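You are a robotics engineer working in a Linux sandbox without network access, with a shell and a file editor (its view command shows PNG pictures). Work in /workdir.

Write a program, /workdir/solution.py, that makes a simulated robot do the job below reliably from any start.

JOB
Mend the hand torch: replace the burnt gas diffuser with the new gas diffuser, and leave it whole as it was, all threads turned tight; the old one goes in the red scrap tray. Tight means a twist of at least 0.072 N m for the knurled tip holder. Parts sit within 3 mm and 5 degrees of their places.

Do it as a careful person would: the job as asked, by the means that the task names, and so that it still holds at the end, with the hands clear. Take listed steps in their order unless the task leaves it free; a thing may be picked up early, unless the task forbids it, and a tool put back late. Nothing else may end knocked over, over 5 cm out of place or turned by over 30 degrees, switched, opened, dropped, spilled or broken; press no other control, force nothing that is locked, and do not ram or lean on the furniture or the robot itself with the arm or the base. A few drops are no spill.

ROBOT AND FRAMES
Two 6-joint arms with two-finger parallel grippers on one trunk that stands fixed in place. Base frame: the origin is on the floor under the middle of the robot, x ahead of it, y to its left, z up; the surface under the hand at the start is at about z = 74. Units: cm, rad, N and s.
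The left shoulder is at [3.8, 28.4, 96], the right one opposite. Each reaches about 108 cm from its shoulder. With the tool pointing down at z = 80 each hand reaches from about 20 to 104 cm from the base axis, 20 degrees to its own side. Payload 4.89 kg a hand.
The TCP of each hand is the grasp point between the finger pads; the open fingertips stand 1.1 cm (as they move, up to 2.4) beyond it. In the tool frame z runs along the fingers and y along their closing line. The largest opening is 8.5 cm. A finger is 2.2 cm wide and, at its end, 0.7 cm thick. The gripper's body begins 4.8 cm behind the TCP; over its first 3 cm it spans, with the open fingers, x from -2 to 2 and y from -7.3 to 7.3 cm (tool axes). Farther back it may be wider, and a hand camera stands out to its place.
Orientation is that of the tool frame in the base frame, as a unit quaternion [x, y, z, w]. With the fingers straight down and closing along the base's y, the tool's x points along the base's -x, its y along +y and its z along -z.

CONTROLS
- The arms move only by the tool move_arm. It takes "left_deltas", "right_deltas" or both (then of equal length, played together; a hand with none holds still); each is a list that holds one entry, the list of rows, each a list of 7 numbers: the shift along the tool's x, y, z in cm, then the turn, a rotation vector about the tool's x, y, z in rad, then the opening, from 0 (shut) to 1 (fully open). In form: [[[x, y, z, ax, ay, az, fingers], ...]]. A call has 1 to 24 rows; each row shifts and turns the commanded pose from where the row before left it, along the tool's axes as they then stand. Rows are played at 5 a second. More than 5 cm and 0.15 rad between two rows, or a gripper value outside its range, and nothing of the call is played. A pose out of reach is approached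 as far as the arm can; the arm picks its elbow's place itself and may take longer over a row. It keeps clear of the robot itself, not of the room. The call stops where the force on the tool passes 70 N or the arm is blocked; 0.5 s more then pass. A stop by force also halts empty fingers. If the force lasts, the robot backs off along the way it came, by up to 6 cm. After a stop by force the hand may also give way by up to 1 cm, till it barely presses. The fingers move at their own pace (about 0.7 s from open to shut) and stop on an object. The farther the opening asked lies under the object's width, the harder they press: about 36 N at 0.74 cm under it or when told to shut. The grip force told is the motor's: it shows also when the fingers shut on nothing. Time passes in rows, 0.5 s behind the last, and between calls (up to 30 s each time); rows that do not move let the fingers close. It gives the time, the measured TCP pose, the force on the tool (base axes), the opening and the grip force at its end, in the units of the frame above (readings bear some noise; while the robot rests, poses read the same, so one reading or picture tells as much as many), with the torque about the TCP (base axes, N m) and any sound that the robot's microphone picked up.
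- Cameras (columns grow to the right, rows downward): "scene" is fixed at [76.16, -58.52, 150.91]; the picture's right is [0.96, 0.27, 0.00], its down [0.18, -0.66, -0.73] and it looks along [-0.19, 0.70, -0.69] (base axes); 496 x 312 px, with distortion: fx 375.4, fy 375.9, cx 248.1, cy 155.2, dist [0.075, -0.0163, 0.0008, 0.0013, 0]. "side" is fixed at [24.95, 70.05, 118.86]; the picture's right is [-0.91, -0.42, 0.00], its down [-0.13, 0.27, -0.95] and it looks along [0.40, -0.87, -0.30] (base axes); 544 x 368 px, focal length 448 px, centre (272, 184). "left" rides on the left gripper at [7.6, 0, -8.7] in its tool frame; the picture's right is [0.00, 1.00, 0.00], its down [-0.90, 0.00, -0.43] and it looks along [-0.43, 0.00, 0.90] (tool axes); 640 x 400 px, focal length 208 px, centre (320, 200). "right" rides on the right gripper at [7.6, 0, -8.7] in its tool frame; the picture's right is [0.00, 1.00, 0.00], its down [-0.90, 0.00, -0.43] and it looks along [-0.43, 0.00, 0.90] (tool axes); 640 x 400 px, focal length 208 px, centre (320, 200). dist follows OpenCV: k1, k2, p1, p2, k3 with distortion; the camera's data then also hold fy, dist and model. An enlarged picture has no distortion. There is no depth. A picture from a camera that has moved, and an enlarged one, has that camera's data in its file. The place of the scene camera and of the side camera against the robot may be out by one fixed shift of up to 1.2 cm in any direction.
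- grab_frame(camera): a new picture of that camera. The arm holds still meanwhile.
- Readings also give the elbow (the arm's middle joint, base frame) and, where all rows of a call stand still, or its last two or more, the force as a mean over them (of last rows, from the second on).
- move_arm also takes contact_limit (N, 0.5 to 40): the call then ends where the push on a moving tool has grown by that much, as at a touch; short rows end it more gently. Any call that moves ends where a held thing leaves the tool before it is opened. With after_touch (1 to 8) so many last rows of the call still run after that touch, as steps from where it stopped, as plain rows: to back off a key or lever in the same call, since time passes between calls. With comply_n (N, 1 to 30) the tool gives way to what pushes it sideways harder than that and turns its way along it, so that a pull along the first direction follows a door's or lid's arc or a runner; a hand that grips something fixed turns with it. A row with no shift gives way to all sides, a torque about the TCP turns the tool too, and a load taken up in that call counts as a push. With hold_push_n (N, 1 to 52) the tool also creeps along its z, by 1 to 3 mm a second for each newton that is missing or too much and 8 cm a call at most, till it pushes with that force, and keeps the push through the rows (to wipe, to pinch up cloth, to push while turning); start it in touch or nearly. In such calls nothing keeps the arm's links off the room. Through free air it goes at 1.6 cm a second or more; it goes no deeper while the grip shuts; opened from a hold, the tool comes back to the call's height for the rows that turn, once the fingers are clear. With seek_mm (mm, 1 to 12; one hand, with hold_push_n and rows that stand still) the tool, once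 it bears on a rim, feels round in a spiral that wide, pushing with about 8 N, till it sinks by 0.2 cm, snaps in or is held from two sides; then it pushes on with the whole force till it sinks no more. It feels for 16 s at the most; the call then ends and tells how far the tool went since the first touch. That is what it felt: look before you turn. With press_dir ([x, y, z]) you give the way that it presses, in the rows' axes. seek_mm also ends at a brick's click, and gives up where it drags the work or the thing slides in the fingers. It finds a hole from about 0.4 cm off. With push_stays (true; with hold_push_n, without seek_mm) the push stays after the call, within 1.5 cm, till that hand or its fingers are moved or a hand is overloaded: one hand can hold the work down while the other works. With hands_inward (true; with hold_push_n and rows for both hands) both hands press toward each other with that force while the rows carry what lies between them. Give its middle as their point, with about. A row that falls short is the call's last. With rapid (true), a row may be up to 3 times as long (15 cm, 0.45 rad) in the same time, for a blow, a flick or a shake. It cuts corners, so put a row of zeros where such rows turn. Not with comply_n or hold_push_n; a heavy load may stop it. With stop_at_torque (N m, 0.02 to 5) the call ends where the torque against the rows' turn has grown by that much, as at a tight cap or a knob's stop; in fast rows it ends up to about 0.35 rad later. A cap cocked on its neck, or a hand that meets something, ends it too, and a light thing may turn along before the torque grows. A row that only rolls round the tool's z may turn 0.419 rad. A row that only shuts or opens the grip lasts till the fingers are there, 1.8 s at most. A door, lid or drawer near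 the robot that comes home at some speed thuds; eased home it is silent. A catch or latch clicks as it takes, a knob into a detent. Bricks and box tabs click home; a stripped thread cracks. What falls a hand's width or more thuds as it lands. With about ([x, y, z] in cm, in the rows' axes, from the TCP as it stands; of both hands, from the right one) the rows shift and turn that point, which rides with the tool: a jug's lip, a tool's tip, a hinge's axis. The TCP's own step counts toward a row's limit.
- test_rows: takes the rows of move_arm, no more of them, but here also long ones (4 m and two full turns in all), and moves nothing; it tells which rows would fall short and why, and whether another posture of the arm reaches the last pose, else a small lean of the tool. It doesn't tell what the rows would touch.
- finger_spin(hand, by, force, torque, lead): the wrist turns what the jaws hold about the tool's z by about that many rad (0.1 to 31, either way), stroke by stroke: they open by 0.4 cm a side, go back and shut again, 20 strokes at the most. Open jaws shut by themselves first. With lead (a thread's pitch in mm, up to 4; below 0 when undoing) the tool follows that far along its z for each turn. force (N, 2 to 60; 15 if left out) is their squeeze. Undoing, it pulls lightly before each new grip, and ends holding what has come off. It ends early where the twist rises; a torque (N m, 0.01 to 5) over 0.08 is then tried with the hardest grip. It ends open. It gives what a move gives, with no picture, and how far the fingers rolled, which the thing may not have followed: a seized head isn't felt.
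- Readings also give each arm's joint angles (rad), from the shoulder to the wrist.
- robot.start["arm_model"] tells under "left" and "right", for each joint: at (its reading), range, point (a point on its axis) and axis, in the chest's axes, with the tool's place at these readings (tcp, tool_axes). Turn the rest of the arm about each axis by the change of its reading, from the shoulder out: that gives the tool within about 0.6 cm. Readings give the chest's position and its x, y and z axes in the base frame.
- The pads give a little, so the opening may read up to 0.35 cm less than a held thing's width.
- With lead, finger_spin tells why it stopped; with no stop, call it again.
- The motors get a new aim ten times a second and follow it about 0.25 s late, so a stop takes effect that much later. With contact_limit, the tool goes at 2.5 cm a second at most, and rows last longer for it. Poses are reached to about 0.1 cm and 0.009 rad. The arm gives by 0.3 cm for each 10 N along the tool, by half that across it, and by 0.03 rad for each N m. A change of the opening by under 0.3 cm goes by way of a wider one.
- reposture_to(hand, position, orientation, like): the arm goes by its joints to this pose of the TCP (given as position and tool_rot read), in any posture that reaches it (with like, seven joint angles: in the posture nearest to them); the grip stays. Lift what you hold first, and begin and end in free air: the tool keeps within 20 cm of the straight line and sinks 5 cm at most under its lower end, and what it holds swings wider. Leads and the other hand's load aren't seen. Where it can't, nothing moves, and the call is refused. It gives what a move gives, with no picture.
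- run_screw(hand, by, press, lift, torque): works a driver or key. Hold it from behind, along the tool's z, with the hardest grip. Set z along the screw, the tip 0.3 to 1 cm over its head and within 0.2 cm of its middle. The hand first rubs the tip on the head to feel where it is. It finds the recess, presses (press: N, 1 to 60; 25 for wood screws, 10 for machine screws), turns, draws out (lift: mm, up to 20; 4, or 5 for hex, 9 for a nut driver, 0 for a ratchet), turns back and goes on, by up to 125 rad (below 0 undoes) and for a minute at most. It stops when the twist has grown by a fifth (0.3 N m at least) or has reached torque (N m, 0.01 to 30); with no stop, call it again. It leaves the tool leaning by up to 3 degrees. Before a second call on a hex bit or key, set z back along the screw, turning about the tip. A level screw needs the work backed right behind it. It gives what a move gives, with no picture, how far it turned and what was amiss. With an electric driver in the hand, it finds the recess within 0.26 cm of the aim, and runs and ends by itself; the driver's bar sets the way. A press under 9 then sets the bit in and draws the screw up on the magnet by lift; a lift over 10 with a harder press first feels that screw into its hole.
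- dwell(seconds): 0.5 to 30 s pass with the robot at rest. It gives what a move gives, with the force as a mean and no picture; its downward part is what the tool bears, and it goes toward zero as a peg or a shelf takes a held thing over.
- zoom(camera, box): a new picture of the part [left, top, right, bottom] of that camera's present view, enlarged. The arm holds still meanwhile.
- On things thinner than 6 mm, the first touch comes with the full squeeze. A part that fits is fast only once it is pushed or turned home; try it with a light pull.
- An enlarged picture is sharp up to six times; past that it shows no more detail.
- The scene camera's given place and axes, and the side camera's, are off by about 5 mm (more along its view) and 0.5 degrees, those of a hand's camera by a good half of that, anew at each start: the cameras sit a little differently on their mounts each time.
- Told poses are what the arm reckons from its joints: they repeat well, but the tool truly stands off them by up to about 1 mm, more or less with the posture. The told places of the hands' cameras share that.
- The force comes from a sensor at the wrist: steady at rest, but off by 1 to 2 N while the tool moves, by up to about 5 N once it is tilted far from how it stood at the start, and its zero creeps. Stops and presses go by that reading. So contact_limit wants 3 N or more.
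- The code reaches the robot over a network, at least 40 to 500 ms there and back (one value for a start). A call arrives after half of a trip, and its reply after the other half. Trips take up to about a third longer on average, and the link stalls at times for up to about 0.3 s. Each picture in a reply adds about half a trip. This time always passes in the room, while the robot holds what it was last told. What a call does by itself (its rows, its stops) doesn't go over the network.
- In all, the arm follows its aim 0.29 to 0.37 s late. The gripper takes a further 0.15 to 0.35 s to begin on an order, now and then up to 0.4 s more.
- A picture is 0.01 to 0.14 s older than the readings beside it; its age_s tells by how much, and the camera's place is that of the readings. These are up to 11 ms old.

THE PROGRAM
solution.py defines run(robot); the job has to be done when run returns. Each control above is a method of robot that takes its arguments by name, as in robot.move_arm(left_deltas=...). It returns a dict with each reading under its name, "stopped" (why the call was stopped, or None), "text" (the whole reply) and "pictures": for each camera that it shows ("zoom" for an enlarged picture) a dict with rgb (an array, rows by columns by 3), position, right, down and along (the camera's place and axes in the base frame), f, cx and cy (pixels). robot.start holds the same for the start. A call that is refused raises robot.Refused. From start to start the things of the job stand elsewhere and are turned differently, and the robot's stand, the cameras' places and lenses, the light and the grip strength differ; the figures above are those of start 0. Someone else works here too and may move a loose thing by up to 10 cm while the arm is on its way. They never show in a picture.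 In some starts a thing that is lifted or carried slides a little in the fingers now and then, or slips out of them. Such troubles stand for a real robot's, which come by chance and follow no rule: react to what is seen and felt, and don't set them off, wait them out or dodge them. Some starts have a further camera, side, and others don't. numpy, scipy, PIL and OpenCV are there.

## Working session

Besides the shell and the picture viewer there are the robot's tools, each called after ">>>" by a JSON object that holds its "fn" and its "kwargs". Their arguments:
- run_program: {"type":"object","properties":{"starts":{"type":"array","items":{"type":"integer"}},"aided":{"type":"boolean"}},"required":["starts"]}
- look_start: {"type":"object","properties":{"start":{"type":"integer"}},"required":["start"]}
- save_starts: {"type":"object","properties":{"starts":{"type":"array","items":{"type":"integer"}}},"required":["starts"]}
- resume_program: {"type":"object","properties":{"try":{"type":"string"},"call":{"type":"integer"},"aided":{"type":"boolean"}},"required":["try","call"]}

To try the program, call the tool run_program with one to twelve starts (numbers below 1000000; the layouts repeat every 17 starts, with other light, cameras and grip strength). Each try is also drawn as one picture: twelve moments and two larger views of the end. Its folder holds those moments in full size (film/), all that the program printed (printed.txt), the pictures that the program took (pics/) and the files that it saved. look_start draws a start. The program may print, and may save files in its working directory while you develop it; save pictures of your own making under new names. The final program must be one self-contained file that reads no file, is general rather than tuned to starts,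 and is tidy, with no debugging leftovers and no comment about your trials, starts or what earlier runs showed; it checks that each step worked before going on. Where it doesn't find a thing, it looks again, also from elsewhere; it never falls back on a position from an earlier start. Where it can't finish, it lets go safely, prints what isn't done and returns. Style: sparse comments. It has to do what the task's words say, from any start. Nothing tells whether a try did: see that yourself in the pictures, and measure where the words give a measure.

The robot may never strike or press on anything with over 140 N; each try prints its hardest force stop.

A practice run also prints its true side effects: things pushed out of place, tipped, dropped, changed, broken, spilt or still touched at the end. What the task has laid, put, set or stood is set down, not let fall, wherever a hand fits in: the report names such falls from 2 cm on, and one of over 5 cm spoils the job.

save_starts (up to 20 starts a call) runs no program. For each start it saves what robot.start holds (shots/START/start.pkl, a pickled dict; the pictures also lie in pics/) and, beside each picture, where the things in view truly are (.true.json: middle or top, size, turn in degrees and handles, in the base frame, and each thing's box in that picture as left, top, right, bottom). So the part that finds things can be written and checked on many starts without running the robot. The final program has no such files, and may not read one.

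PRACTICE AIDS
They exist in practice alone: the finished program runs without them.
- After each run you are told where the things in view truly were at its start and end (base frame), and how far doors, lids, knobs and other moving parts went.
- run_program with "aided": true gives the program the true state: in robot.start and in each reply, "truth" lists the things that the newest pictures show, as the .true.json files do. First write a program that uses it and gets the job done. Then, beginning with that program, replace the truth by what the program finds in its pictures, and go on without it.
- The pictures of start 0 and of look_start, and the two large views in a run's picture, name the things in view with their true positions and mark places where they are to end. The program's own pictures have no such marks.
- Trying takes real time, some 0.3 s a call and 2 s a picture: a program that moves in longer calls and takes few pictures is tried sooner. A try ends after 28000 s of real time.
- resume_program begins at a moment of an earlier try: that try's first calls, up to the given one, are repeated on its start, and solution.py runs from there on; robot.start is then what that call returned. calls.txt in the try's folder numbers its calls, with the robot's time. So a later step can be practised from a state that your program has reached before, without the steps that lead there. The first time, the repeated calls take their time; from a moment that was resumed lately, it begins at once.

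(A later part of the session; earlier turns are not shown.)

```bash
cd /workdir/dev; cat src/a_parts.py src/e_world.py src/f_plan.py
```

```text
"""Replace the gas diffuser of a hand torch. Lengths are in cm, places in the base frame."""
from contextlib import suppress
from dataclasses import dataclass
from itertools import islice, product

import cv2
import numpy as np
from scipy.ndimage import binary_dilation, grey_closing
from scipy.optimize import least_squares
from scipy.spatial.transform import Rotation

UP = np.array([0.0, 0.0, 1.0])
BENCH_Z = 74.0
ROOM = np.array([[15.0, -80.0], [120.0, 70.0]])  # the lowest and the highest (x, y) that are looked at


class Mishap(Exception):
    """A step went wrong and may be tried again."""


class GiveUp(Exception):
    """The job cannot be finished."""


def unit(v):
    return v / (np.linalg.norm(v, axis=-1, keepdims=True) + 1e-12)


def distance(a, b):
    return np.linalg.norm(np.subtract(a, b), axis=-1)


def highest(scored):
    """The tuple with the highest score; the score comes first in each."""
    return max(scored, key=lambda item: item[0])


def ranked(scored):
    return sorted(scored, key=lambda item: -item[0])


def turn(rotvec):
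    return Rotation.from_rotvec(rotvec).as_matrix()


def heading(angle):
    return np.array([np.cos(angle), np.sin(angle), 0.0])


def frame_along(axis):
    x = unit(np.cross(np.eye(3)[np.argmin(np.abs(axis))], axis))
    return np.column_stack([x, np.cross(axis, x), axis])


def circle(radius, z=0.0, count=24):
    a = np.linspace(0, 2 * np.pi, count, endpoint=False)
    return np.column_stack([radius * np.cos(a), radius * np.sin(a), z + 0 * a])


# ---------------------------------------------------------------- the parts

@dataclass
class Pose:
    """The middle of a part's foot and the direction from there to its top."""
    foot: np.ndarray
    axis: np.ndarray

    def at(self, h):
        return self.foot + np.multiply.outer(h, self.axis)

    def moved(self, shift):
        return Pose(self.foot + shift, self.axis)

    def swung(self, pivot, rotvec):
        return Pose(pivot + turn(rotvec) @ (self.foot - pivot), turn(rotvec) @ self.axis)


@dataclass
class Band:
    """The heights between which the fingers can take a part, and the opening that is read there."""
    low: float
    high: float
    width: float

    @property
    def middle(self):
        return (self.low + self.high) / 2


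@dataclass(eq=False)
class Part:
    """A turned part of the torch head."""
    name: str
    colour: str
    profile: list   # (height, radius) from the bore at the foot round to the top
    creases: tuple  # the corners of the profile that show as lines
    bands: list     # the best one first
    seat: float     # the height of its foot over the bench when it is fitted

    def __post_init__(self):
        self.length = self.profile[-1][0]
        self.radius = max(r for _, r in self.profile)
        self.band, self.width = self.bands[0], self.bands[0].width

    def radius_at(self, h):
        return np.interp(h, *zip(*self.profile[1:-1]))

    def middle(self, pose):
        return pose.at(self.length / 2)

    def outline(self, eye):
        """Edge points and their tangents as seen from eye, in the part's own frame."""
        points, tangents = [], []
        steps = np.diff(self.profile, axis=0)
        for index, (h, r) in enumerate(self.profile):
            rim = circle(r, h, int(14 + 26 * r))
            out = unit(rim * [1, 1, 0])
            facing = np.array([((dh * out - dr * UP) * (eye - rim)).sum(axis=1) > 0
                               for dh, dr in steps[max(index - 1, 0):index + 1]])
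            shown = facing.any(axis=0) & ((index in self.creases) | ~facing.all(axis=0))
            points.append(rim[shown])
            tangents.append(np.cross(UP, out[shown]))
        reach, bearing = np.hypot(eye[0], eye[1]) + 1e-9, np.arctan2(eye[1], eye[0])
        for (h0, r0), (dh, dr) in zip(self.profile, steps):
            count, slope = int(dh / 0.15), dr / max(dh, 1e-6)
            graze = (r0 + slope * (eye[2] - h0)) / reach
            if count and abs(graze) < 1:
                h = (np.arange(count) + 0.5) / count * dh
                for side in (-1, 1):
                    out = heading(bearing + side * np.arccos(graze))
                    points.append(np.outer(r0 + slope * h, out) + np.outer(h0 + h, UP))
                    tangents.append(np.tile(unit(slope * out + UP), (count, 1)))
        points, tangents = np.vstack(points), np.vstack(tangents)
        rays = points + np.geomspace(0.08, 8, 16)[:, None, None] * unit(eye - points)
        h, r = rays[..., 2], np.hypot(rays[..., 0], rays[..., 1])
        hidden = ((h > 0.01) & (h < self.length - 0.01) & (r < self.radius_at(h) - 0.02)).any(axis=0)
        return points[~hidden], tangents[~hidden]


SHROUD = Part("gas shroud", "pale", [(0, 1.14), (0, 1.36), (5.8, 1.36), (8, 1.05), (8, 0.785)],
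              creases=(0, 1, 3, 4), bands=[Band(2.9, 5.8, 2.76), Band(0.2, 2.9, 2.76)], seat=11.2)
HOLDER = Part("tip holder", "brass",
              [(0, 0.43), (0, 0.84), (1.53, 0.84), (1.96, 0.48), (1.96, 0.39), (3.47, 0.39), (4.18, 0.22), (4.18, 0)],
              creases=(0, 1, 2, 6), bands=[Band(0.25, 1.53, 1.62), Band(2.2, 3.47, 0.76)], seat=14.8)
DIFFUSER = dict(profile=[(0, 0.45), (0, 0.92), (0.06, 0.98), (1.94, 0.98), (2, 0.92), (2, 0.45)],
                creases=(0, 5), bands=[Band(0.35, 2.0, 1.95)], seat=12.8)
NEW = Part("new gas diffuser", "pale", **DIFFUSER)
BURNT = Part("burnt gas diffuser", "brown", **DIFFUSER)
STUD_TOP = 15.7
MOUTH_HEIGHT = SHROUD.seat + SHROUD.length
MOUTH_RADIUS = SHROUD.profile[-1][1]


# ---------------------------------------------------------------- what is in the way

@dataclass
class Solid:
    """A box, grown by a radius."""
    centre: np.ndarray
    axes: np.ndarray
    half: np.ndarray
    radius: float = 0.0

    @property
    def corners(self):
        signs = np.array(list(product((-1, 1), repeat=3)))
        return self.centre + signs * (self.half + self.radius + 0.25) @ self.axes.T

    def is_peg_in(self, point):
        return self.radius > 0 and distance(self.centre[:2], point[:2]) < 0.5


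def block(place, u0, u1, w0, w1, h0, h1):
    low, high = np.array([[u0, w0, h0], [u1, w1, h1]], float)
    return Solid(place.to_base((low + high) / 2), turn(place.yaw * UP), (high - low) / 2)


def rod(a, b, radius):
    return Solid((a + b) / 2, frame_along(unit(b - a)), distance(a, b) / 2 * UP, radius)


def stud(place, u, w, top, radius):
    return rod(place.to_base([u, w, 0]), place.to_base([u, w, top - 0.6 * radius]), radius)


def cradle_solids(place):
    torch = [((0, 0, 11.5), (0, 0, 18.5), 1.4), ((0, 0, 10.6), (0, 0, 11), 1.45), ((0, 0, 9), (2, 0, 8), 0.85),
             ((2, 0, 8), (7, 0, 7.7), 0.85), ((9.5, 0, 6.8), (19, 0, 3.5), 1.9)]
    hose = [(19, 0, 3.5), (22, -1, 3), (28, -6, 1.5), (34, -12, 1.2), (43, -17, 1.2), (52, -32, 1.2)]
    rods = torch + [(a, b, 1.8) for a, b in zip(hose, hose[1:])]
    return ([block(place, -4, 19, -4, 4, 0, 0.6), block(place, 4, 6, -1.9, 1.9, 0, 9.9),
             block(place, 14, 16, -2.9, 2.9, 0, 7.8)]
            + [block(place, u - 0.5, u + 0.5, w - 0.5, w + 0.5, 0, 1.3) for u, w in product((-2.8, 17.8), (-2.8, 2.8))]
            + [rod(place.to_base(a), place.to_base(b), radius) for a, b, radius in rods])


def tray_solids(place):
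    return ([block(place, -6, 6, -4.5, 4.5, 0, 0.4)]
            + [block(place, u - 0.15, u + 0.15, -4.5, 4.5, 0, 2.5) for u in (-5.85, 5.85)]
            + [block(place, -6, 6, w - 0.15, w + 0.15, 0, 2.5) for w in (-4.35, 4.35)])


def peg_plate_solids(place):
    return [block(place, -9, 9, -2.5, 2.5, 0, 0.8), stud(place, 6, 0, 2.8, 1.0),
            stud(place, 0, 0, 1.8, 0.3), stud(place, -6, 0, 1.8, 0.3)]


def leaflet_solids(place):
    back = np.cross([0, 1, 0], LEAFLET_FACE)
    axes = turn(place.yaw * UP) @ np.column_stack([back, [0, 1, 0], LEAFLET_FACE])
    return [Solid(place.to_base(14.85 * LEAFLET_FACE + 6 * back), axes, np.array([6, 21, 14.85]), 0.2)]


def part_solids(part, pose):
    if part is HOLDER:
        return [rod(pose.at(0.5), pose.at(1.2), part.radius), rod(pose.at(1.5), pose.at(3.9), 0.4)]
    return [rod(pose.at(0.6 * part.radius), pose.at(part.length - 0.6 * part.radius), part.radius)]


def gaps(solids, points):
    """The distance from each point to the nearest solid, negative inside one."""
    least = np.full(np.shape(points)[:-1], np.inf)
    for solid in solids:
        over = np.abs((points - solid.centre) @ solid.axes) - solid.half
        gap = np.linalg.norm(np.maximum(over, 0), axis=-1) + np.minimum(over.max(axis=-1), 0)
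        least = np.minimum(least, gap - solid.radius)
    return least


def in_sight(solids, eye, points, margin=0.0):
    """Whether the lines from eye to the points are free, leaving out their last 1.5 cm."""
    steps = np.geomspace(1.5, 30, 24).reshape(-1, *[1] * np.ndim(points))
    return (gaps(solids, points + steps * unit(eye - points)) > margin * np.minimum(steps[..., 0] / 6, 1)).all(axis=0)


# ---------------------------------------------------------------- the shape of the hand

CAMERA = np.array([7.65, 0, -8.68])
CAMERA_AXES = np.column_stack([[0, 1, 0], [-0.9025, 0, -0.4307], [-0.4307, 0, 0.9025]])
FULL_OPENING = 8.5


@dataclass
class Stance:
    """A pose of the tool: fingers down, turned by yaw, then tipped round the closing line by pitch."""
    position: np.ndarray
    yaw: float = 0.0
    pitch: float = 0.0

    @property
    def axes(self):
        cy, sy, cp, sp = np.cos(self.yaw), np.sin(self.yaw), np.cos(self.pitch), np.sin(self.pitch)
        return np.array([[-cy * cp, -sy, -cy * sp], [-sy * cp, cy, -sy * sp], [sp, 0, -cp]])

    def moved(self, shift):
        return Stance(self.position + shift, self.yaw, self.pitch)

    def at_height(self, z):
        return self.moved((z - self.position[2]) * UP)

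    def points_like(self, other):
        return np.linalg.norm(self.axes - other.axes) < 0.6

    def to_base(self, pose):
        return Pose(self.position + self.axes @ pose.foot, self.axes @ pose.axis)

    def to_tool(self, pose):
        return Pose((pose.foot - self.position) @ self.axes, pose.axis @ self.axes)

    def toward(self, goal, step):
        """Even steps from here to the goal, none longer than step."""
        a, b = (np.array([*s.position, s.yaw, s.pitch]) for s in (self, goal))
        count = int(max(distance(a[:3], b[:3]) / step, distance(a[3:], b[3:]) / 0.135)) + 1
        return [Stance(x[:3], *x[3:]) for x in np.linspace(a, b, count + 1)[1:]]


def fingertip(opening):
    """How far the fingertips stand beyond the TCP."""
    return float(np.interp(opening, [0, 2, 4, 6, 8.5], [2.4, 2.38, 2.2, 1.85, 1.1]))


def hand_balls(opening):
    """The gripper and its camera as balls (x, y, z, radius) in the tool frame, with some room to spare."""
    half, tip = opening / 2, fingertip(opening)
    balls = [(x, half + 0.38, tip - back, 0.38) for x in (-0.72, 0, 0.72) for back in (0.38, 1.1, 1.8, 2.5, 3.2)]
    balls += [(x, half + 0.9, tip - back, 0.55) for x in (-0.35, 0.35) for back in (1.1, 1.9, 2.7, 3.4)]
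    for y, z in np.linspace((half + 2.4, tip - 4.2), (5.6 + 0.1 * opening, -6.6 - 0.17 * opening), 6):
        balls += [(x, y, z, 1.25) for x in (-0.5, 0.5)]
    for y, z in np.linspace((half + 0.7, tip - 4.6), (1.3, -7.5), 5):
        balls += [(x, y, z, 0.9) for x in (-1.3, 0, 1.3)]
    balls += [(0, 1, -6.5, 2.0), (0, 3, -8, 2.3)]
    balls += [(x, -y, z, r) for x, y, z, r in balls]
    balls += [(*point, 1.7) for point in circle(2.7, -10.5, 8)] + [(0, 0, z, 4.7) for z in (-12.5, -15, -17.5, -20)]
    return np.array(balls + [(-4.3, 0, -9.3, 2.3), (-4.3, 0, -11, 2.3), (8.5, 0, -10, 2.8), (5.5, 0, -11.3, 1.8)])


def part_balls(part, pose):
    heights = np.linspace(0.6 * part.radius, part.length - 0.6 * part.radius, int(part.length) + 1)
    return np.column_stack([pose.at(heights), part.radius_at(heights)])


@dataclass
class Space:
    """The solids round an arm whose first joint stands at the point shoulder."""
    solids: list
    shoulder: np.ndarray

    @property
    def middle(self):
        """A point on the bench in the middle of the arm's range."""
        return np.array([*self.shoulder[:2] + [48, 32], BENCH_Z])

    @property
    def beside(self):
        """The same without the bench top, which is the first solid."""
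        return Space(self.solids[1:], self.shoulder)

    @property
    def snug(self):
        """The same without the room to spare round the things on the bench."""
        things = [Solid(solid.centre, solid.axes, solid.half, solid.radius - 0.35) for solid in self.solids[2:]]
        return Space(self.solids[:2] + things, self.shoulder)

    def wrist(self, stance):
        """Points along the wrist, the forearm's end, and how far the last two joints are turned."""
        along = stance.axes[:, 2]
        centre = stance.position - 24.2 * along
        dx, dy, _ = centre - self.shoulder
        bearing = np.arctan2(dy, dx) - np.arcsin(13.4 / max(np.hypot(dx, dy), 14))
        side = heading(bearing + np.pi / 2)
        knuckle = centre + 10 * unit(np.cross(side, along))
        forearm = knuckle - 12.7 * side
        points = np.vstack([np.linspace(centre, knuckle, 3), np.linspace(knuckle + 2 * side, forearm - 2 * side, 4)])
        x, y, _ = (knuckle - centre) @ stance.axes
        roll = stance.yaw - bearing
        roll += np.angle(complex(x, y) * np.exp(-1j * roll))
        return points, forearm, abs(np.arcsin(side @ along)), abs(roll)

    def reaches(self, stance):
        """Whether the arm can take a stance with room in its joints."""
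        _, forearm, bend, roll = self.wrist(stance)
        return bend < 1.0 and roll < 2.9 and 25 < distance(forearm, self.shoulder) < 79

    def clearance(self, stances, balls):
        """The least gap between the solids and the wrist or the balls that ride on the tool."""
        points, radii = [], []
        for stance in stances:
            wrist, forearm, _, _ = self.wrist(stance)
            if distance(forearm, self.shoulder) > 82:
                return -np.inf
            points += [wrist, stance.position + balls[:, :3] @ stance.axes.T]
            radii += [np.full(len(wrist), 6.0), balls[:, 3]]
        return float(np.min(gaps(self.solids, np.vstack(points)) - np.concatenate(radii)))

    def fits(self, stance, balls, gap):
        return self.reaches(stance) and self.clearance([stance], balls) > gap

    def route(self, start, goal, balls):
        """Corners from start to goal: straight, over the top, or turning in the middle of the arm's range."""
        def room(*corners):
            return min(self.clearance([a] + a.toward(b, 1.5), balls) for a, b in zip(corners, corners[1:]))

        if room(start, goal) > 1.5:
            return [goal]
        ends = [np.clip(self.clearance([end], balls) - 0.3, -3, 0.5) for end in (start, goal)]
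        routes = []
        for detour, rise in product((False, True), (0, 3, 6, 10, 15, 21, 28)):
            z = max(start.position[2], goal.position[2]) + rise
            turning = [Stance(self.middle, end.yaw, end.pitch).at_height(z) for end in (start, goal)] * detour
            way = [start.at_height(z), *turning, goal.at_height(z)]
            spare = min(room(*way) - 1.5, room(start, way[0]) - ends[0], room(way[-1], goal) - ends[1])
            if spare >= 0:
                return way + [goal]
            routes.append((spare - 0.3 * detour, way + [goal]))
        spare, corners = highest(routes)
        if spare < -1.2:
            raise Mishap("there is no free way for the hand")
        return corners


# ---------------------------------------------------------------- choosing grasps

PITCH_RANGE = (-0.8, 0.97)  # for setting down; below 0 the camera hangs under the hand
YAWS = np.radians(range(-165, 211, 15))
PITCHES = (0, 0.2, -0.2, 0.3, -0.3, 0.4, -0.4, 0.5, -0.5, 0.62, -0.62, 0.79, -0.79, 0.95, -0.95)
APPROACH = 6.0


@dataclass
class Grasp:
    """How to take a part, and which way up it can be set down afterwards."""
    pose: Pose  # of the part, once the fingers have shut
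    stance: Stance
    width: float
    opening: float
    retreat: np.ndarray
    up: np.ndarray
    stands: bool
    score: float


def pitch_for(up):
    """The pitch at which a direction of the tool frame points upward."""
    return float(np.arctan2(up[0], -up[2]))


def depth_below_middle(part, axis, up):
    rise = min(abs(axis @ up), 1.0)
    return rise * part.length / 2 + np.sqrt(1 - rise ** 2) * part.radius


def place_pads(solids, part, pose, axes, up, band, width, opening, gap):
    """The TCP at which the pads cover most of a band and keep a gap to all else, with that cover."""
    if band:
        zone, heights = pose.at(np.linspace(band.low, band.high, 21)), np.linspace(0, part.length, 30)
        across = np.sqrt(np.maximum(part.radius_at(heights) ** 2 - (width / 2 + 0.08) ** 2, 0))
        sideways = np.outer(across, np.cross(pose.axis, axes[:, 1]))
        wider = np.vstack([(pose.at(heights) + side * sideways)[across > 0] for side in (-1, 0, 1)])
    else:
        zone, wider = part.middle(pose) + np.outer(np.linspace(-0.4, 0.4, 9), axes[:, 2]), np.zeros((0, 3))
    centre, tip = zone.mean(axis=0), fingertip(width)
    offsets = np.array(list(product(np.arange(-16, 17) * 0.07, [0], tip - np.arange(-8, 40) * 0.05)))

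    def under_pads(points, margin):
        local = (points - centre) @ axes + offsets[:, None]
        return (np.abs(local[..., 0]) < 1.1 + margin) & (local[..., 2] < tip + margin) & (local[..., 2] > tip - 3.5)

    cover = under_pads(zone, -0.1).mean(axis=1) * distance(zone[0], zone[-1])
    corners = np.array(list(product((-1.1, 0, 1.1), np.outer((-1, 1), (width / 2, opening / 2 + 0.75)).flat, [tip])))
    corners = centre + (corners - offsets[:, None]) @ axes.T
    over_next_floor = (corners - part.middle(pose)) @ (axes @ up) + depth_below_middle(part, pose.axis @ axes, up)
    free = ((gaps(solids, corners).min(axis=1) > gap) & ~under_pads(wider, 0.22).any(axis=1)
            & (over_next_floor.min(axis=1) > 0.05 + 0.2 * (abs(up[0]) < 0.1)))
    best = np.argmax(free * (1 + cover - 0.1 * distance(offsets, [0, 0, tip - 1.6])))
    return centre - axes @ offsets[best], cover[best] * free[best]


def grasp_directions(part, pose):
    """(yaw, pitch, band) for the ways in which the fingers can close on a part; no band means end to end."""
    if abs(pose.axis[2]) > 0.97:
        return product(YAWS, PITCHES, part.bands)
    along = np.arctan2(pose.axis[1], pose.axis[0])
    return [(along + k * np.pi / 2, pitch, band) for k in range(-4, 5) for pitch in PITCHES
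            for band in ([None] if k % 2 else part.bands)]


def attitudes(part, held_axis, tool_up):
    """(merit, up in the tool frame, whether it then stands) for the ways to set a held part down."""
    across = unit(np.cross(held_axis, [0, 1, 0])) if abs(held_axis[1]) < 0.5 else tool_up
    ways = [(2, across, False), (2, -across, False), (5, held_axis, True)]
    if part is not HOLDER:
        ways.append((0, -held_axis, False))
    ways = [way for way in ways if abs(way[1][1]) < 0.5 and PITCH_RANGE[0] < pitch_for(way[1]) < PITCH_RANGE[1]]
    return [(0, up, stands) for _, up, stands in ways] if part is BURNT else ways


def best_retreat(space, stance, balls, load):
    """The room on the freer way out from a grasp, and that way: straight up or back along the fingers."""
    def room(way):
        stances = [stance.moved(way * d) for d in (0, 1, 2, 3, 4.5, APPROACH)]
        return min(space.clearance(stances, balls), space.clearance(stances[2:], load) + 0.4)

    return highest((room(way), way) for way in (UP, -stance.axes[:, 2]))


def plan_grasp(space, part, pose, wider=0.0, failed=()):
    """The best free grasp, or None. From the top is best, then one that lets the part be stood up."""
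    near = [solid for solid in space.solids if gaps([solid], part.middle(pose)) < 7]
    itself = Space(part_solids(part, pose), space.shoulder)
    options = []
    for yaw, pitch, band in grasp_directions(part, pose):
        stance = Stance(part.middle(pose), yaw, pitch)
        if space.reaches(stance) and not any(stance.points_like(other) for other in failed):
            for merit, up, stands in attitudes(part, pose.axis @ stance.axes, stance.axes[2]):
                merit += 2 * (stands and abs(up[0]) < 0.1) - 1.4 * (band is None) - 0.15 * (band is not part.band)
                merit -= 0.5 * abs(pitch) + 0.5 * abs(pitch_for(up)) + 0.15 * abs(yaw)
                options.append((merit, stance, band, up, stands))
    best = None
    for merit, stance, band, up, stands in ranked(options):
        if best and merit + 2.3 < best.score:
            break
        width = band.width if band else part.length
        for spare, gap in ((1.6, 0.15), (0.7, 0.15), (0.7, 0.5)):
            opening = min(width + spare + wider, FULL_OPENING)
            position, cover = place_pads(near, part, pose, stance.axes, up, band, width, opening, gap)
            stance = Stance(position, stance.yaw, stance.pitch)
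            balls = np.vstack([hand_balls(opening), hand_balls(width)])
            palm = balls[balls[:, 2] < -5]
            if cover < 0.6 or space.clearance([stance], balls) < 0.1 or itself.clearance([stance], palm) < 0:
                continue
            room, retreat = best_retreat(space, stance, balls, part_balls(part, stance.to_tool(pose)))
            aside = space.beside.clearance([stance], balls)
            score = merit + 0.6 * min(aside, 1.5) + min(cover, 1.2) + 0.2 * (spare > 1)
            if room >= 0.1 and (best is None or score > best.score):
                best = Grasp(pose, stance, width, opening, retreat, up, stands, score)
    return best


def plan_any_grasp(space, part, pose, failed):
    """Where there is no room to take a lying part squarely, the closing fingers may swing it into line."""
    skews = (0,) if abs(pose.axis[2]) > 0.97 else (0, 0.3, -0.3, 0.55, -0.55)
    for room, skew in product((space, space.snug), skews):
        skewed = pose.swung(pose.at(part.band.middle), skew * UP)
        grasp = plan_grasp(room, part, skewed, 2.4 * abs(skew), failed)
        if grasp:
            return grasp
    return None


def ways_out(space, part, pose):
    """Level shifts that take a part toward open room without running it into anything; the best first."""
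    body, things, span = part_balls(part, pose), space.beside.solids, np.arange(-30, 31) / 2
    shifts = np.stack(np.meshgrid(span, span, [0], indexing="ij"), axis=-1)
    low, high = ((gaps(things, body[:, :3] + shifts + lift * UP) - body[:, 3]).min(axis=-1) for lift in (0, 1))
    free, reached = low > min(low[30, 30], 0) - 0.3, high > 4
    cost = 0.5 * distance(pose.foot + shifts[:, :, 0], space.middle)
    for _ in range(40):
        cost += ~reached
        reached = binary_dilation(reached, mask=free)
    ways = []
    for way in circle(0.5, count=12):
        cells = tuple(np.round(30 + 2 * np.outer(way[:2], np.arange(1, 9))).astype(int))
        steps = np.cumprod(free[cells]).sum()
        if steps > 2:
            ways.append((-cost[cells][steps - 1], steps * way))
    return [shift for _, shift in ranked(ways)]


def nudge_points(part, pose, way):
    """(point for the fingertips, their gap to the part): behind it to push, or on its back to roll it."""
    middle, along = part.middle(pose), min(abs(way @ pose.axis), 0.999) + 1e-6
    extent = min(part.radius / np.sqrt(1 - along ** 2), part.length / 2 / along)
    bottom = middle - depth_below_middle(part, pose.axis, UP) * UP
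    points = [(bottom + rise * part.radius * UP - (extent + gap) * way, gap)
              for rise, gap in product((0.6, 1.3), (1.2, 2.2))]
    if abs(pose.axis[2]) < 0.5 and along < 0.55:
        points += [(pose.at(band.middle) + 0.5 * band.width * (0.6 * UP - 0.5 * way), 0) for band in part.bands]
    return points


def plan_nudges(space, part, pose):
    """Stances for the shut fingers, each with a shift that brings a part out into the open; the best first."""
    balls, itself, yaws = hand_balls(0), Space(part_solids(part, pose), space.shoulder), sorted(YAWS[1::2], key=abs)

    def options(shift):
        for (point, gap), pitch, yaw in product(nudge_points(part, pose, unit(shift)), PITCHES, yaws):
            stance = Stance(point, yaw, pitch)
            stance = stance.moved(-stance.axes @ [-1.1 * np.sign(pitch), 0, fingertip(0)])
            descent = [stance.moved(rise * UP) for rise in (0, 1, 2, 4, APPROACH)]
            sweep = shift + 0.5 * gap * unit(shift)
            if space.reaches(stance) and (gap == 0 or itself.clearance(descent, balls) > 0.25):
                if space.snug.clearance(descent + stance.toward(stance.moved(sweep), 1.0), balls) > 0.25:
                    yield stance, sweep

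    for shift in ways_out(space, part, pose):
        yield from islice(options(shift), 1)
    raise Mishap(f"the fingers find no room round the {part.name}")
```

```bash
cd /workdir/dev; cat src/g_hand.py src/h_bench.py
```

```text
# ---------------------------------------------------------------- moving an arm

class Hand:
    """One arm with its gripper and camera. It knows which part it holds, and how."""

    def __init__(self, robot, side):
        self.robot, self.side, self.reply = robot, side, robot.start
        self.opening = FULL_OPENING
        self.part = self.width = None
        self.held = self.up = None  # in the tool frame: the part's pose, and what is up when it is set down
        self.mount, self.gain = np.zeros(6), None

    def read(self, name):
        return np.array(self.reply[f"{self.side}_{name}"])

    @property
    def axes(self):
        return Rotation.from_quat(self.read("tool_rot")).as_matrix()

    @property
    def stance(self):
        axes, joints = self.axes, self.read("joint angles")
        yaw = np.arctan2(-axes[0, 1], axes[1, 1])
        wound = (joints[0] - joints[6]) * (1 if self.side == "right" else -1)
        yaw += 2 * np.pi * np.round((wound - yaw) / (2 * np.pi))
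        return Stance(self.read("position"), yaw, np.arctan2(axes[2, 0], -axes[2, 2]))

    @property
    def load(self):
        """The held part's pose in the base frame."""
        return Pose(self.read("position") + self.axes @ self.held.foot, self.axes @ self.held.axis)

    def balls(self):
        """The hand with what it holds, also where that would be if it slid."""
        if not self.part:
            return hand_balls(self.opening)
        poses = self.held, self.held.moved([0, 0, 0.3 * self.part.length * abs(self.held.axis[2])])
        return np.vstack([hand_balls(self.width)] + [part_balls(self.part, pose) for pose in poses])

    def solids(self):
        """The two fingers and the palm, which hide a part of every picture."""
        aside, tip = self.opening / 2 + 1.8, fingertip(self.opening)
        boxes = [([0, side * aside, tip - 3.5], [1.2, 1.8, 3.5]) for side in (-1, 1)] + [([0, 0, -6], [2, 8, 2])]
        return [Solid(self.read("position") + self.axes @ centre, self.axes, np.array(half)) for centre, half in boxes]

    def row(self, shift=(0, 0, 0), spin=(0, 0, 0)):
        return [float(value) for value in (*shift, *spin, self.opening / FULL_OPENING)]

    def play(self, rows, **options):
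        """Play rows; False if something stopped them."""
        for first in range(0, len(rows), 24):
            self.reply = self.robot.move_arm(**{f"{self.side}_deltas": [rows[first:first + 24]]}, **options)
            stopped = self.reply["stopped"]
            if self.part and ("left the tool" in (stopped or "") or self.read("opening") < self.width - 0.5):
                name, self.part = self.part.name, None
                raise Mishap(f"the {name} slipped out of the fingers")
            if stopped:
                return False
        return True

    def follow(self, corners, step=3.5, **options):
        rows, last, axes = [], self.stance, self.axes
        for corner in corners:
            for stance in last.toward(corner, step):
                rows.append(self.row((stance.position - last.position) @ axes,
                                     Rotation.from_matrix(axes.T @ stance.axes).as_rotvec()))
                last, axes = stance, stance.axes
            rows.append(self.row())
        return self.play(rows, **options)

    def go(self, corners, tolerance=0.3):
        """Move through free air and come to rest at the last corner."""
        goal = corners[-1]
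        for _ in range(4):
            if not self.follow(corners):
                raise Mishap("the hand met something")
            tip_error = distance(self.read("position") + 3 * self.axes[:, 2], goal.position + 3 * goal.axes[:, 2])
            error = max(tip_error, 2 * Rotation.from_matrix(self.axes.T @ goal.axes).magnitude())
            if error < tolerance:
                return
            corners = [goal]
        if error > 0.5:
            raise Mishap("the hand did not reach its aim")

    def feel(self, shift, step=0.4, force=5.0):
        """Move slowly by a shift in the base frame; True if the hand touched something on the way."""
        count = int(np.linalg.norm(shift) / step) + 1
        return not self.play([self.row(shift @ self.axes / count)] * count, contact_limit=force)

    def set_opening(self, opening):
        if abs(opening - self.opening) > 0.01 or abs(opening - self.read("opening")) > 0.3:
            self.opening = opening
            self.play([self.row()])

    def grip(self, part, pose, width, up=-UP):
        """Close on a part; False if what the fingers meet is not as wide as it should be."""
        self.opening = max(width - 0.85, 0)
        self.play([self.row()])
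        if self.read("grasp_force") < 5 and self.read("opening") > self.opening + 0.3:
            self.play([self.row()] * 3)
        if not -0.35 < self.read("opening") - width < 0.2 + 0.02 * width or self.read("grasp_force") < 5:
            return False
        self.part, self.width, self.up = part, width, up
        self.note_load(pose)
        return True

    def note_load(self, pose):
        """Remember where the held part is; the fingers keep it midway between them."""
        middle = (self.part.middle(pose) - self.read("position")) @ self.axes * [1, 0, 1]
        axis = pose.axis @ self.axes
        self.held = Pose(middle - self.part.length / 2 * axis, axis)

    def release(self, opening):
        self.part = None
        self.set_opening(min(opening, FULL_OPENING))

    def spin(self, **options):
        """Turn what is between the jaws; why the fingers stopped, if they did."""
        self.part = None
        self.reply = self.robot.finger_spin(hand=self.side, force=20, **options)
        self.opening = min(float(self.read("opening")), FULL_OPENING)
        return self.reply["stopped"] or ""

    def picture(self):
        return View(self.robot.grab_frame(camera=self.side)["pictures"][self.side], self.mount, self.gain)

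    def close_up(self, point, span):
        """An enlarged picture of span cm round a point."""
        x, y, z = ((point - self.read("position")) @ self.axes - CAMERA) @ CAMERA_AXES
        height = int(np.clip(208 * span / z, 70, 400)) // 5 * 5
        width = height * 8 // 5
        left = int(np.clip(320 + 208 * x / z - width / 2, 0, 640 - width))
        top = int(np.clip(200 + 208 * y / z - height / 2, 0, 400 - height))
        reply = self.robot.zoom(camera=self.side, box=[left, top, left + width, top + height])
        return View(reply["pictures"]["zoom"], self.mount, self.gain)


# ---------------------------------------------------------------- looking over the bench

class Bench:
    """What is known of the things on the bench, and the ways to look for them."""

    FURNITURE = {"cradle": (CRADLE, cradle_solids), "tray": (TRAY, tray_solids),
                 "peg plate": (PEG_PLATE, peg_plate_solids), "leaflet": (LEAFLET, leaflet_solids)}

    def __init__(self, robot, hand):
        self.hand = hand
        self.shoulder = np.add(robot.start["chest position"], robot.start["arm_model"][hand.side]["point"][0])
        self.level, self.corners = BENCH_Z, ROOM.copy()
        self.places = {}
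        self.poses = {}
        self.views = []

    def solids(self, but=(), fence_margin=1.0):
        """The bench top, the fence along its right edge, and the things that stand on it."""
        top, fence = Place(self.level * UP, 0), self.corners[0, 1] + fence_margin
        solids = [block(top, 0, 200, -200, 200, -10, 0), block(top, 0, 200, -200, fence, 0, 200)]
        for name, place in self.places.items():
            solids += self.FURNITURE[name][1](place) if name not in but else []
        for part, pose in self.poses.items():
            solids += part_solids(part, pose) if part not in but else []
        return solids

    def space(self, but=()):
        return Space(self.solids(but), self.shoulder)

    def torch(self, height):
        """The point of the torch head's axis at a height over the bench."""
        return self.places["cradle"].to_base(height * UP)

    def local(self, name, point):
        place = self.places[name]
        return (point - place.origin) @ turn(place.yaw * UP)

    def covers(self, name, point, u0, u1, w):
        if name not in self.places:
            return False
        u, across, _ = self.local(name, point)
        return u0 < u < u1 and abs(across) < w

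    def on_top(self, points, margin):
        low, high = self.corners
        return ((points[..., :2] > low + margin) & (points[..., :2] < high - margin)).all(axis=-1)

    def floor_under(self, point):
        tops = [0.6 * self.covers("cradle", point, -4, 19, 4), 0.8 * self.covers("peg plate", point, -9, 9, 2.5),
                0.4 * self.covers("tray", point, -6, 6, 4.5)]
        return np.array([point[0], point[1], self.level + max(tops)])

    def travel(self, goal, tolerance=0.3):
        space = Space(self.solids(fence_margin=-0.5), self.shoulder)
        self.hand.go(space.route(self.hand.stance, goal, self.hand.balls()), tolerance)

    def place_furniture(self, views, names):
        """Update the places of those things that the views show well; their names."""
        found = []
        for name in names:
            place, score = find_place(views, self.FURNITURE[name][0], self.level)
            if score > 0.5:
                self.places[name] = place
                found.append(name)
        return found

    def look(self):
        """A full picture; loose furniture that it shows elsewhere gets its new place."""
        view = self.hand.picture()
        self.views = self.views[-2:] + [view]
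        self.corners[0, 0] = min(self.corners[0, 0], bench_corners([view], self.level)[0, 0])
        for name in ("tray", "peg plate", "leaflet"):
            place, score = find_place([view], self.FURNITURE[name][0], self.level)
            if score > 0.75 and (name not in self.places or distance(place.origin, self.places[name].origin) > 1.5):
                self.places[name] = place
        return view

    def lookout(self, x, y):
        """A stance high over the bench, about x and y from the torch head."""
        stances = [Stance(self.torch(32) + [x - back, y, 0]) for back in range(0, 30, 2)]
        return next(filter(self.space().reaches, stances), stances[-1])

    def lookouts(self, near):
        """All the lookouts, beginning with the one that best sees a point."""
        stances = [self.lookout(x, y) for x, y in product((-19, 3), (-20, -2, 16))]
        return sorted(stances, key=lambda stance: distance(stance.position, near + [3, -4, 0]))

    def survey(self, start_views):
        """Find the furniture, and the torch head precisely."""
        views = list(start_views)
        for spot in ([55, -20, 112], [70, 0, 112], [50, 15, 112], None):
            if "cradle" in self.place_furniture(views, self.FURNITURE):
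                break
            if spot is None:
                raise GiveUp("the torch was not found")
            self.travel(Stance(np.array(spot, float)))
            views = [self.hand.picture()]
        self.hand.gain = views[-1].gain
        self.views = []
        for x, y in ((-12, -16), (0, -6), (-6, 12)):
            self.travel(self.lookout(x, y))
            self.views.append(self.hand.picture())
        mouth = self.calibrate()
        self.level = mouth[2] - MOUTH_HEIGHT
        for view in self.views:
            view.set_mount(self.hand.mount)
        self.corners = bench_corners(self.views, self.level)
        self.place_furniture(self.views, self.FURNITURE)
        self.places["cradle"].origin = mouth - MOUTH_HEIGHT * UP

    def calibrate(self):
        """Look at the shroud's mouth from all round, to fix both its place and the camera's mount."""
        guess, sights = self.torch(MOUTH_HEIGHT), []
        for yaw, pitch, *offset in ((0, 0, 0, 0, 12), (0, 0, 4, 6, 6), (0, 0, 4, -6, 6), (0, -0.6, 0, 0, 6),
                                    (-1.57, -0.3, 0, 0, 6), (-1.57, 0.4, 0, 0, 6), (1.57, 0, 0, 0, 6), (0, 0, 0, 0, 6)):
            stance = Stance(guess, yaw, pitch)
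            stance = stance.moved(-stance.axes @ offset)
            if self.space().fits(stance, self.hand.balls(), 1):
                self.travel(stance)
                view = self.hand.close_up(guess, 6)
                rim = mouth_rim(view, guess)
                if rim is not None:
                    sights.append((view, rim))
                    guess = view.on_level(rim, guess[2]).mean(axis=0)
        if len(sights) < 5:
            raise Mishap("the shroud's mouth was not seen well")
        mouth, mount, misfit = solve_mount(sights, guess)
        if misfit > 0.05:
            raise Mishap("the views of the shroud's mouth disagree")
        self.hand.mount = mount
        return mouth

    def viewpoint(self, part, point, views):
        """The nearest free stance with a clear view of a point, from another side than the views had."""
        now, space, options = self.hand.stance, self.space(but=[part]), []
        offsets = product((1.5, 8), (-7, 0, 7), (11, 17, 25, 33))
        for yaw, pitch, (x, y, height) in product(np.arange(-3, 4) * 0.8, (0, -0.4), offsets):
            stance = Stance(point, yaw, pitch)
            stance = stance.moved(-stance.axes @ [x, y, height + part.length / 2])
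            eye = stance.position + stance.axes @ CAMERA
            if all(distance(unit(eye - point), unit(view.eye - point)) > 0.38 for view in views):
                effort = 0.25 * distance(stance.position, now.position) + 3 * abs(yaw - now.yaw) + 2 * abs(yaw)
                options.append((height + x / 2 + 30 * abs(pitch) + effort, stance, eye))
        options.sort(key=lambda option: option[0])
        for margin, (_, stance, eye) in product((1.5, 0.5, -0.3), options):
            if in_sight(space.solids, eye, point, margin) and self.space().fits(stance, self.hand.balls(), 1.6):
                return stance
        return None

    def measure(self, part, spot):
        """The pose of a part that rests near a spot, from two close looks; None if it is not there."""
        point, reach, views, matches = spot + 1.2 * UP, 1.5 + 0.2 * part.length, [], []
        while len(views) < 2 or (len(views) < 4 and matches[0][0] > 0.6):
            stance = self.viewpoint(part, point, views)
            if stance is None:
                break
            self.travel(stance)
            views.append(self.hand.close_up(point, 5 + 1.3 * part.length))
            if not matches:
                matches = identify(views[0], part, spot, reach)
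                if matches[0][0] < 0.35:
                    break
                point = part.middle(matches[0][1])
                continue
            pair = [views[0], views[-1]]
            score, pose = triangulate(pair, part, matches)
            if score < 0.7:
                matches_later = identify(pair[1], part, spot, reach)
                score, pose = highest([(score, pose), triangulate(pair[::-1], part, matches_later)])
            middle = part.middle(pose)
            if score > 0.55 and middle[2] > self.floor_under(middle)[2] + 0.6 * part.radius:
                if abs(pose.axis[2]) > 0.995:
                    axis = np.sign(pose.axis[2]) * UP
                    pose = Pose(middle - part.length / 2 * axis, axis)
                return right_way_up(pair, part, pose) if part is NEW else pose
        return None

    def spots(self, view, part):
        """The places where a full picture may show a part, likeliest first."""
        things = self.solids(but=[part])[2:]
        solids = [solid for solid in things if solid.centre[2] > self.level + 0.5] + self.hand.solids()
        points = likely_points(view, part, self.level, solids + things[:1] * (part in (NEW, SHROUD)))
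        behind = view.on_level(view.project(points), self.level)
        return [self.floor_under(point) for point in points[self.on_top(behind, 1)]][:6]

    def search(self, part, near):
        """Look for a part from one lookout after another, and last on the cradle's pale plate."""
        tried = []
        for stance in self.lookouts(near):
            self.travel(stance)
            view, likely = self.look(), []
            for spot in self.spots(view, part):
                if all(distance(spot, other) > 1.5 for other in tried):
                    close = self.hand.close_up(spot + UP, 5 + 1.3 * part.length)
                    likely.append(identify(close, part, spot, 1.5 + 0.3 * part.length)[0])
                    if likely[-1][0] > 0.7:
                        break
            for score, pose in ranked(likely):
                if score > 0.4:
                    tried.append(self.floor_under(part.middle(pose)))
                    pose = self.measure(part, tried[-1])
                    if pose:
                        return pose
        for u, w in product((-2, 1.5, 5, 8.5, 12), (-2, 2)):
            pose = self.measure(part, self.places["cradle"].to_base([u, w, 0.6]))
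            if pose:
                return pose
        return None

    def locate(self, part, near):
        """The present pose of a loose part; where it was last seen comes first."""
        pose = None
        if part in self.poses:
            near = part.middle(self.poses[part])
            pose = self.measure(part, self.floor_under(near))
        if pose is None:
            self.poses.pop(part, None)
            pose = self.search(part, near)
        if pose is None:
            raise Mishap(f"the {part.name} was not found")
        self.poses[part] = pose
        return pose

    def free_spots(self, near):
        """Bare places on the bench with room round them; near ones that are in view now come first."""
        self.look()
        points = np.array(list(product(np.arange(36, 86, 2.0), np.arange(-36, 22, 2.0), [self.level])))
        patch = points[:, None] + np.vstack([circle(radius, count=12) for radius in (1, 2, 3.5, 5)])
        bare = np.array([view.sample(view.mask("bench"), patch) > 0.5 for view in self.views])
        room = gaps(self.space().beside.solids, points + 2 * UP)
        cost = distance(points[:, :2], near[:2]) + 3 * np.maximum(11 - room, 0) + 20 * ~bare[-1].all(axis=1)
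        usable = bare.any(axis=0).all(axis=1) & (room > 5) & self.on_top(points, 12)
        return [points[k] for k in np.argsort(cost) if usable[k]]
```

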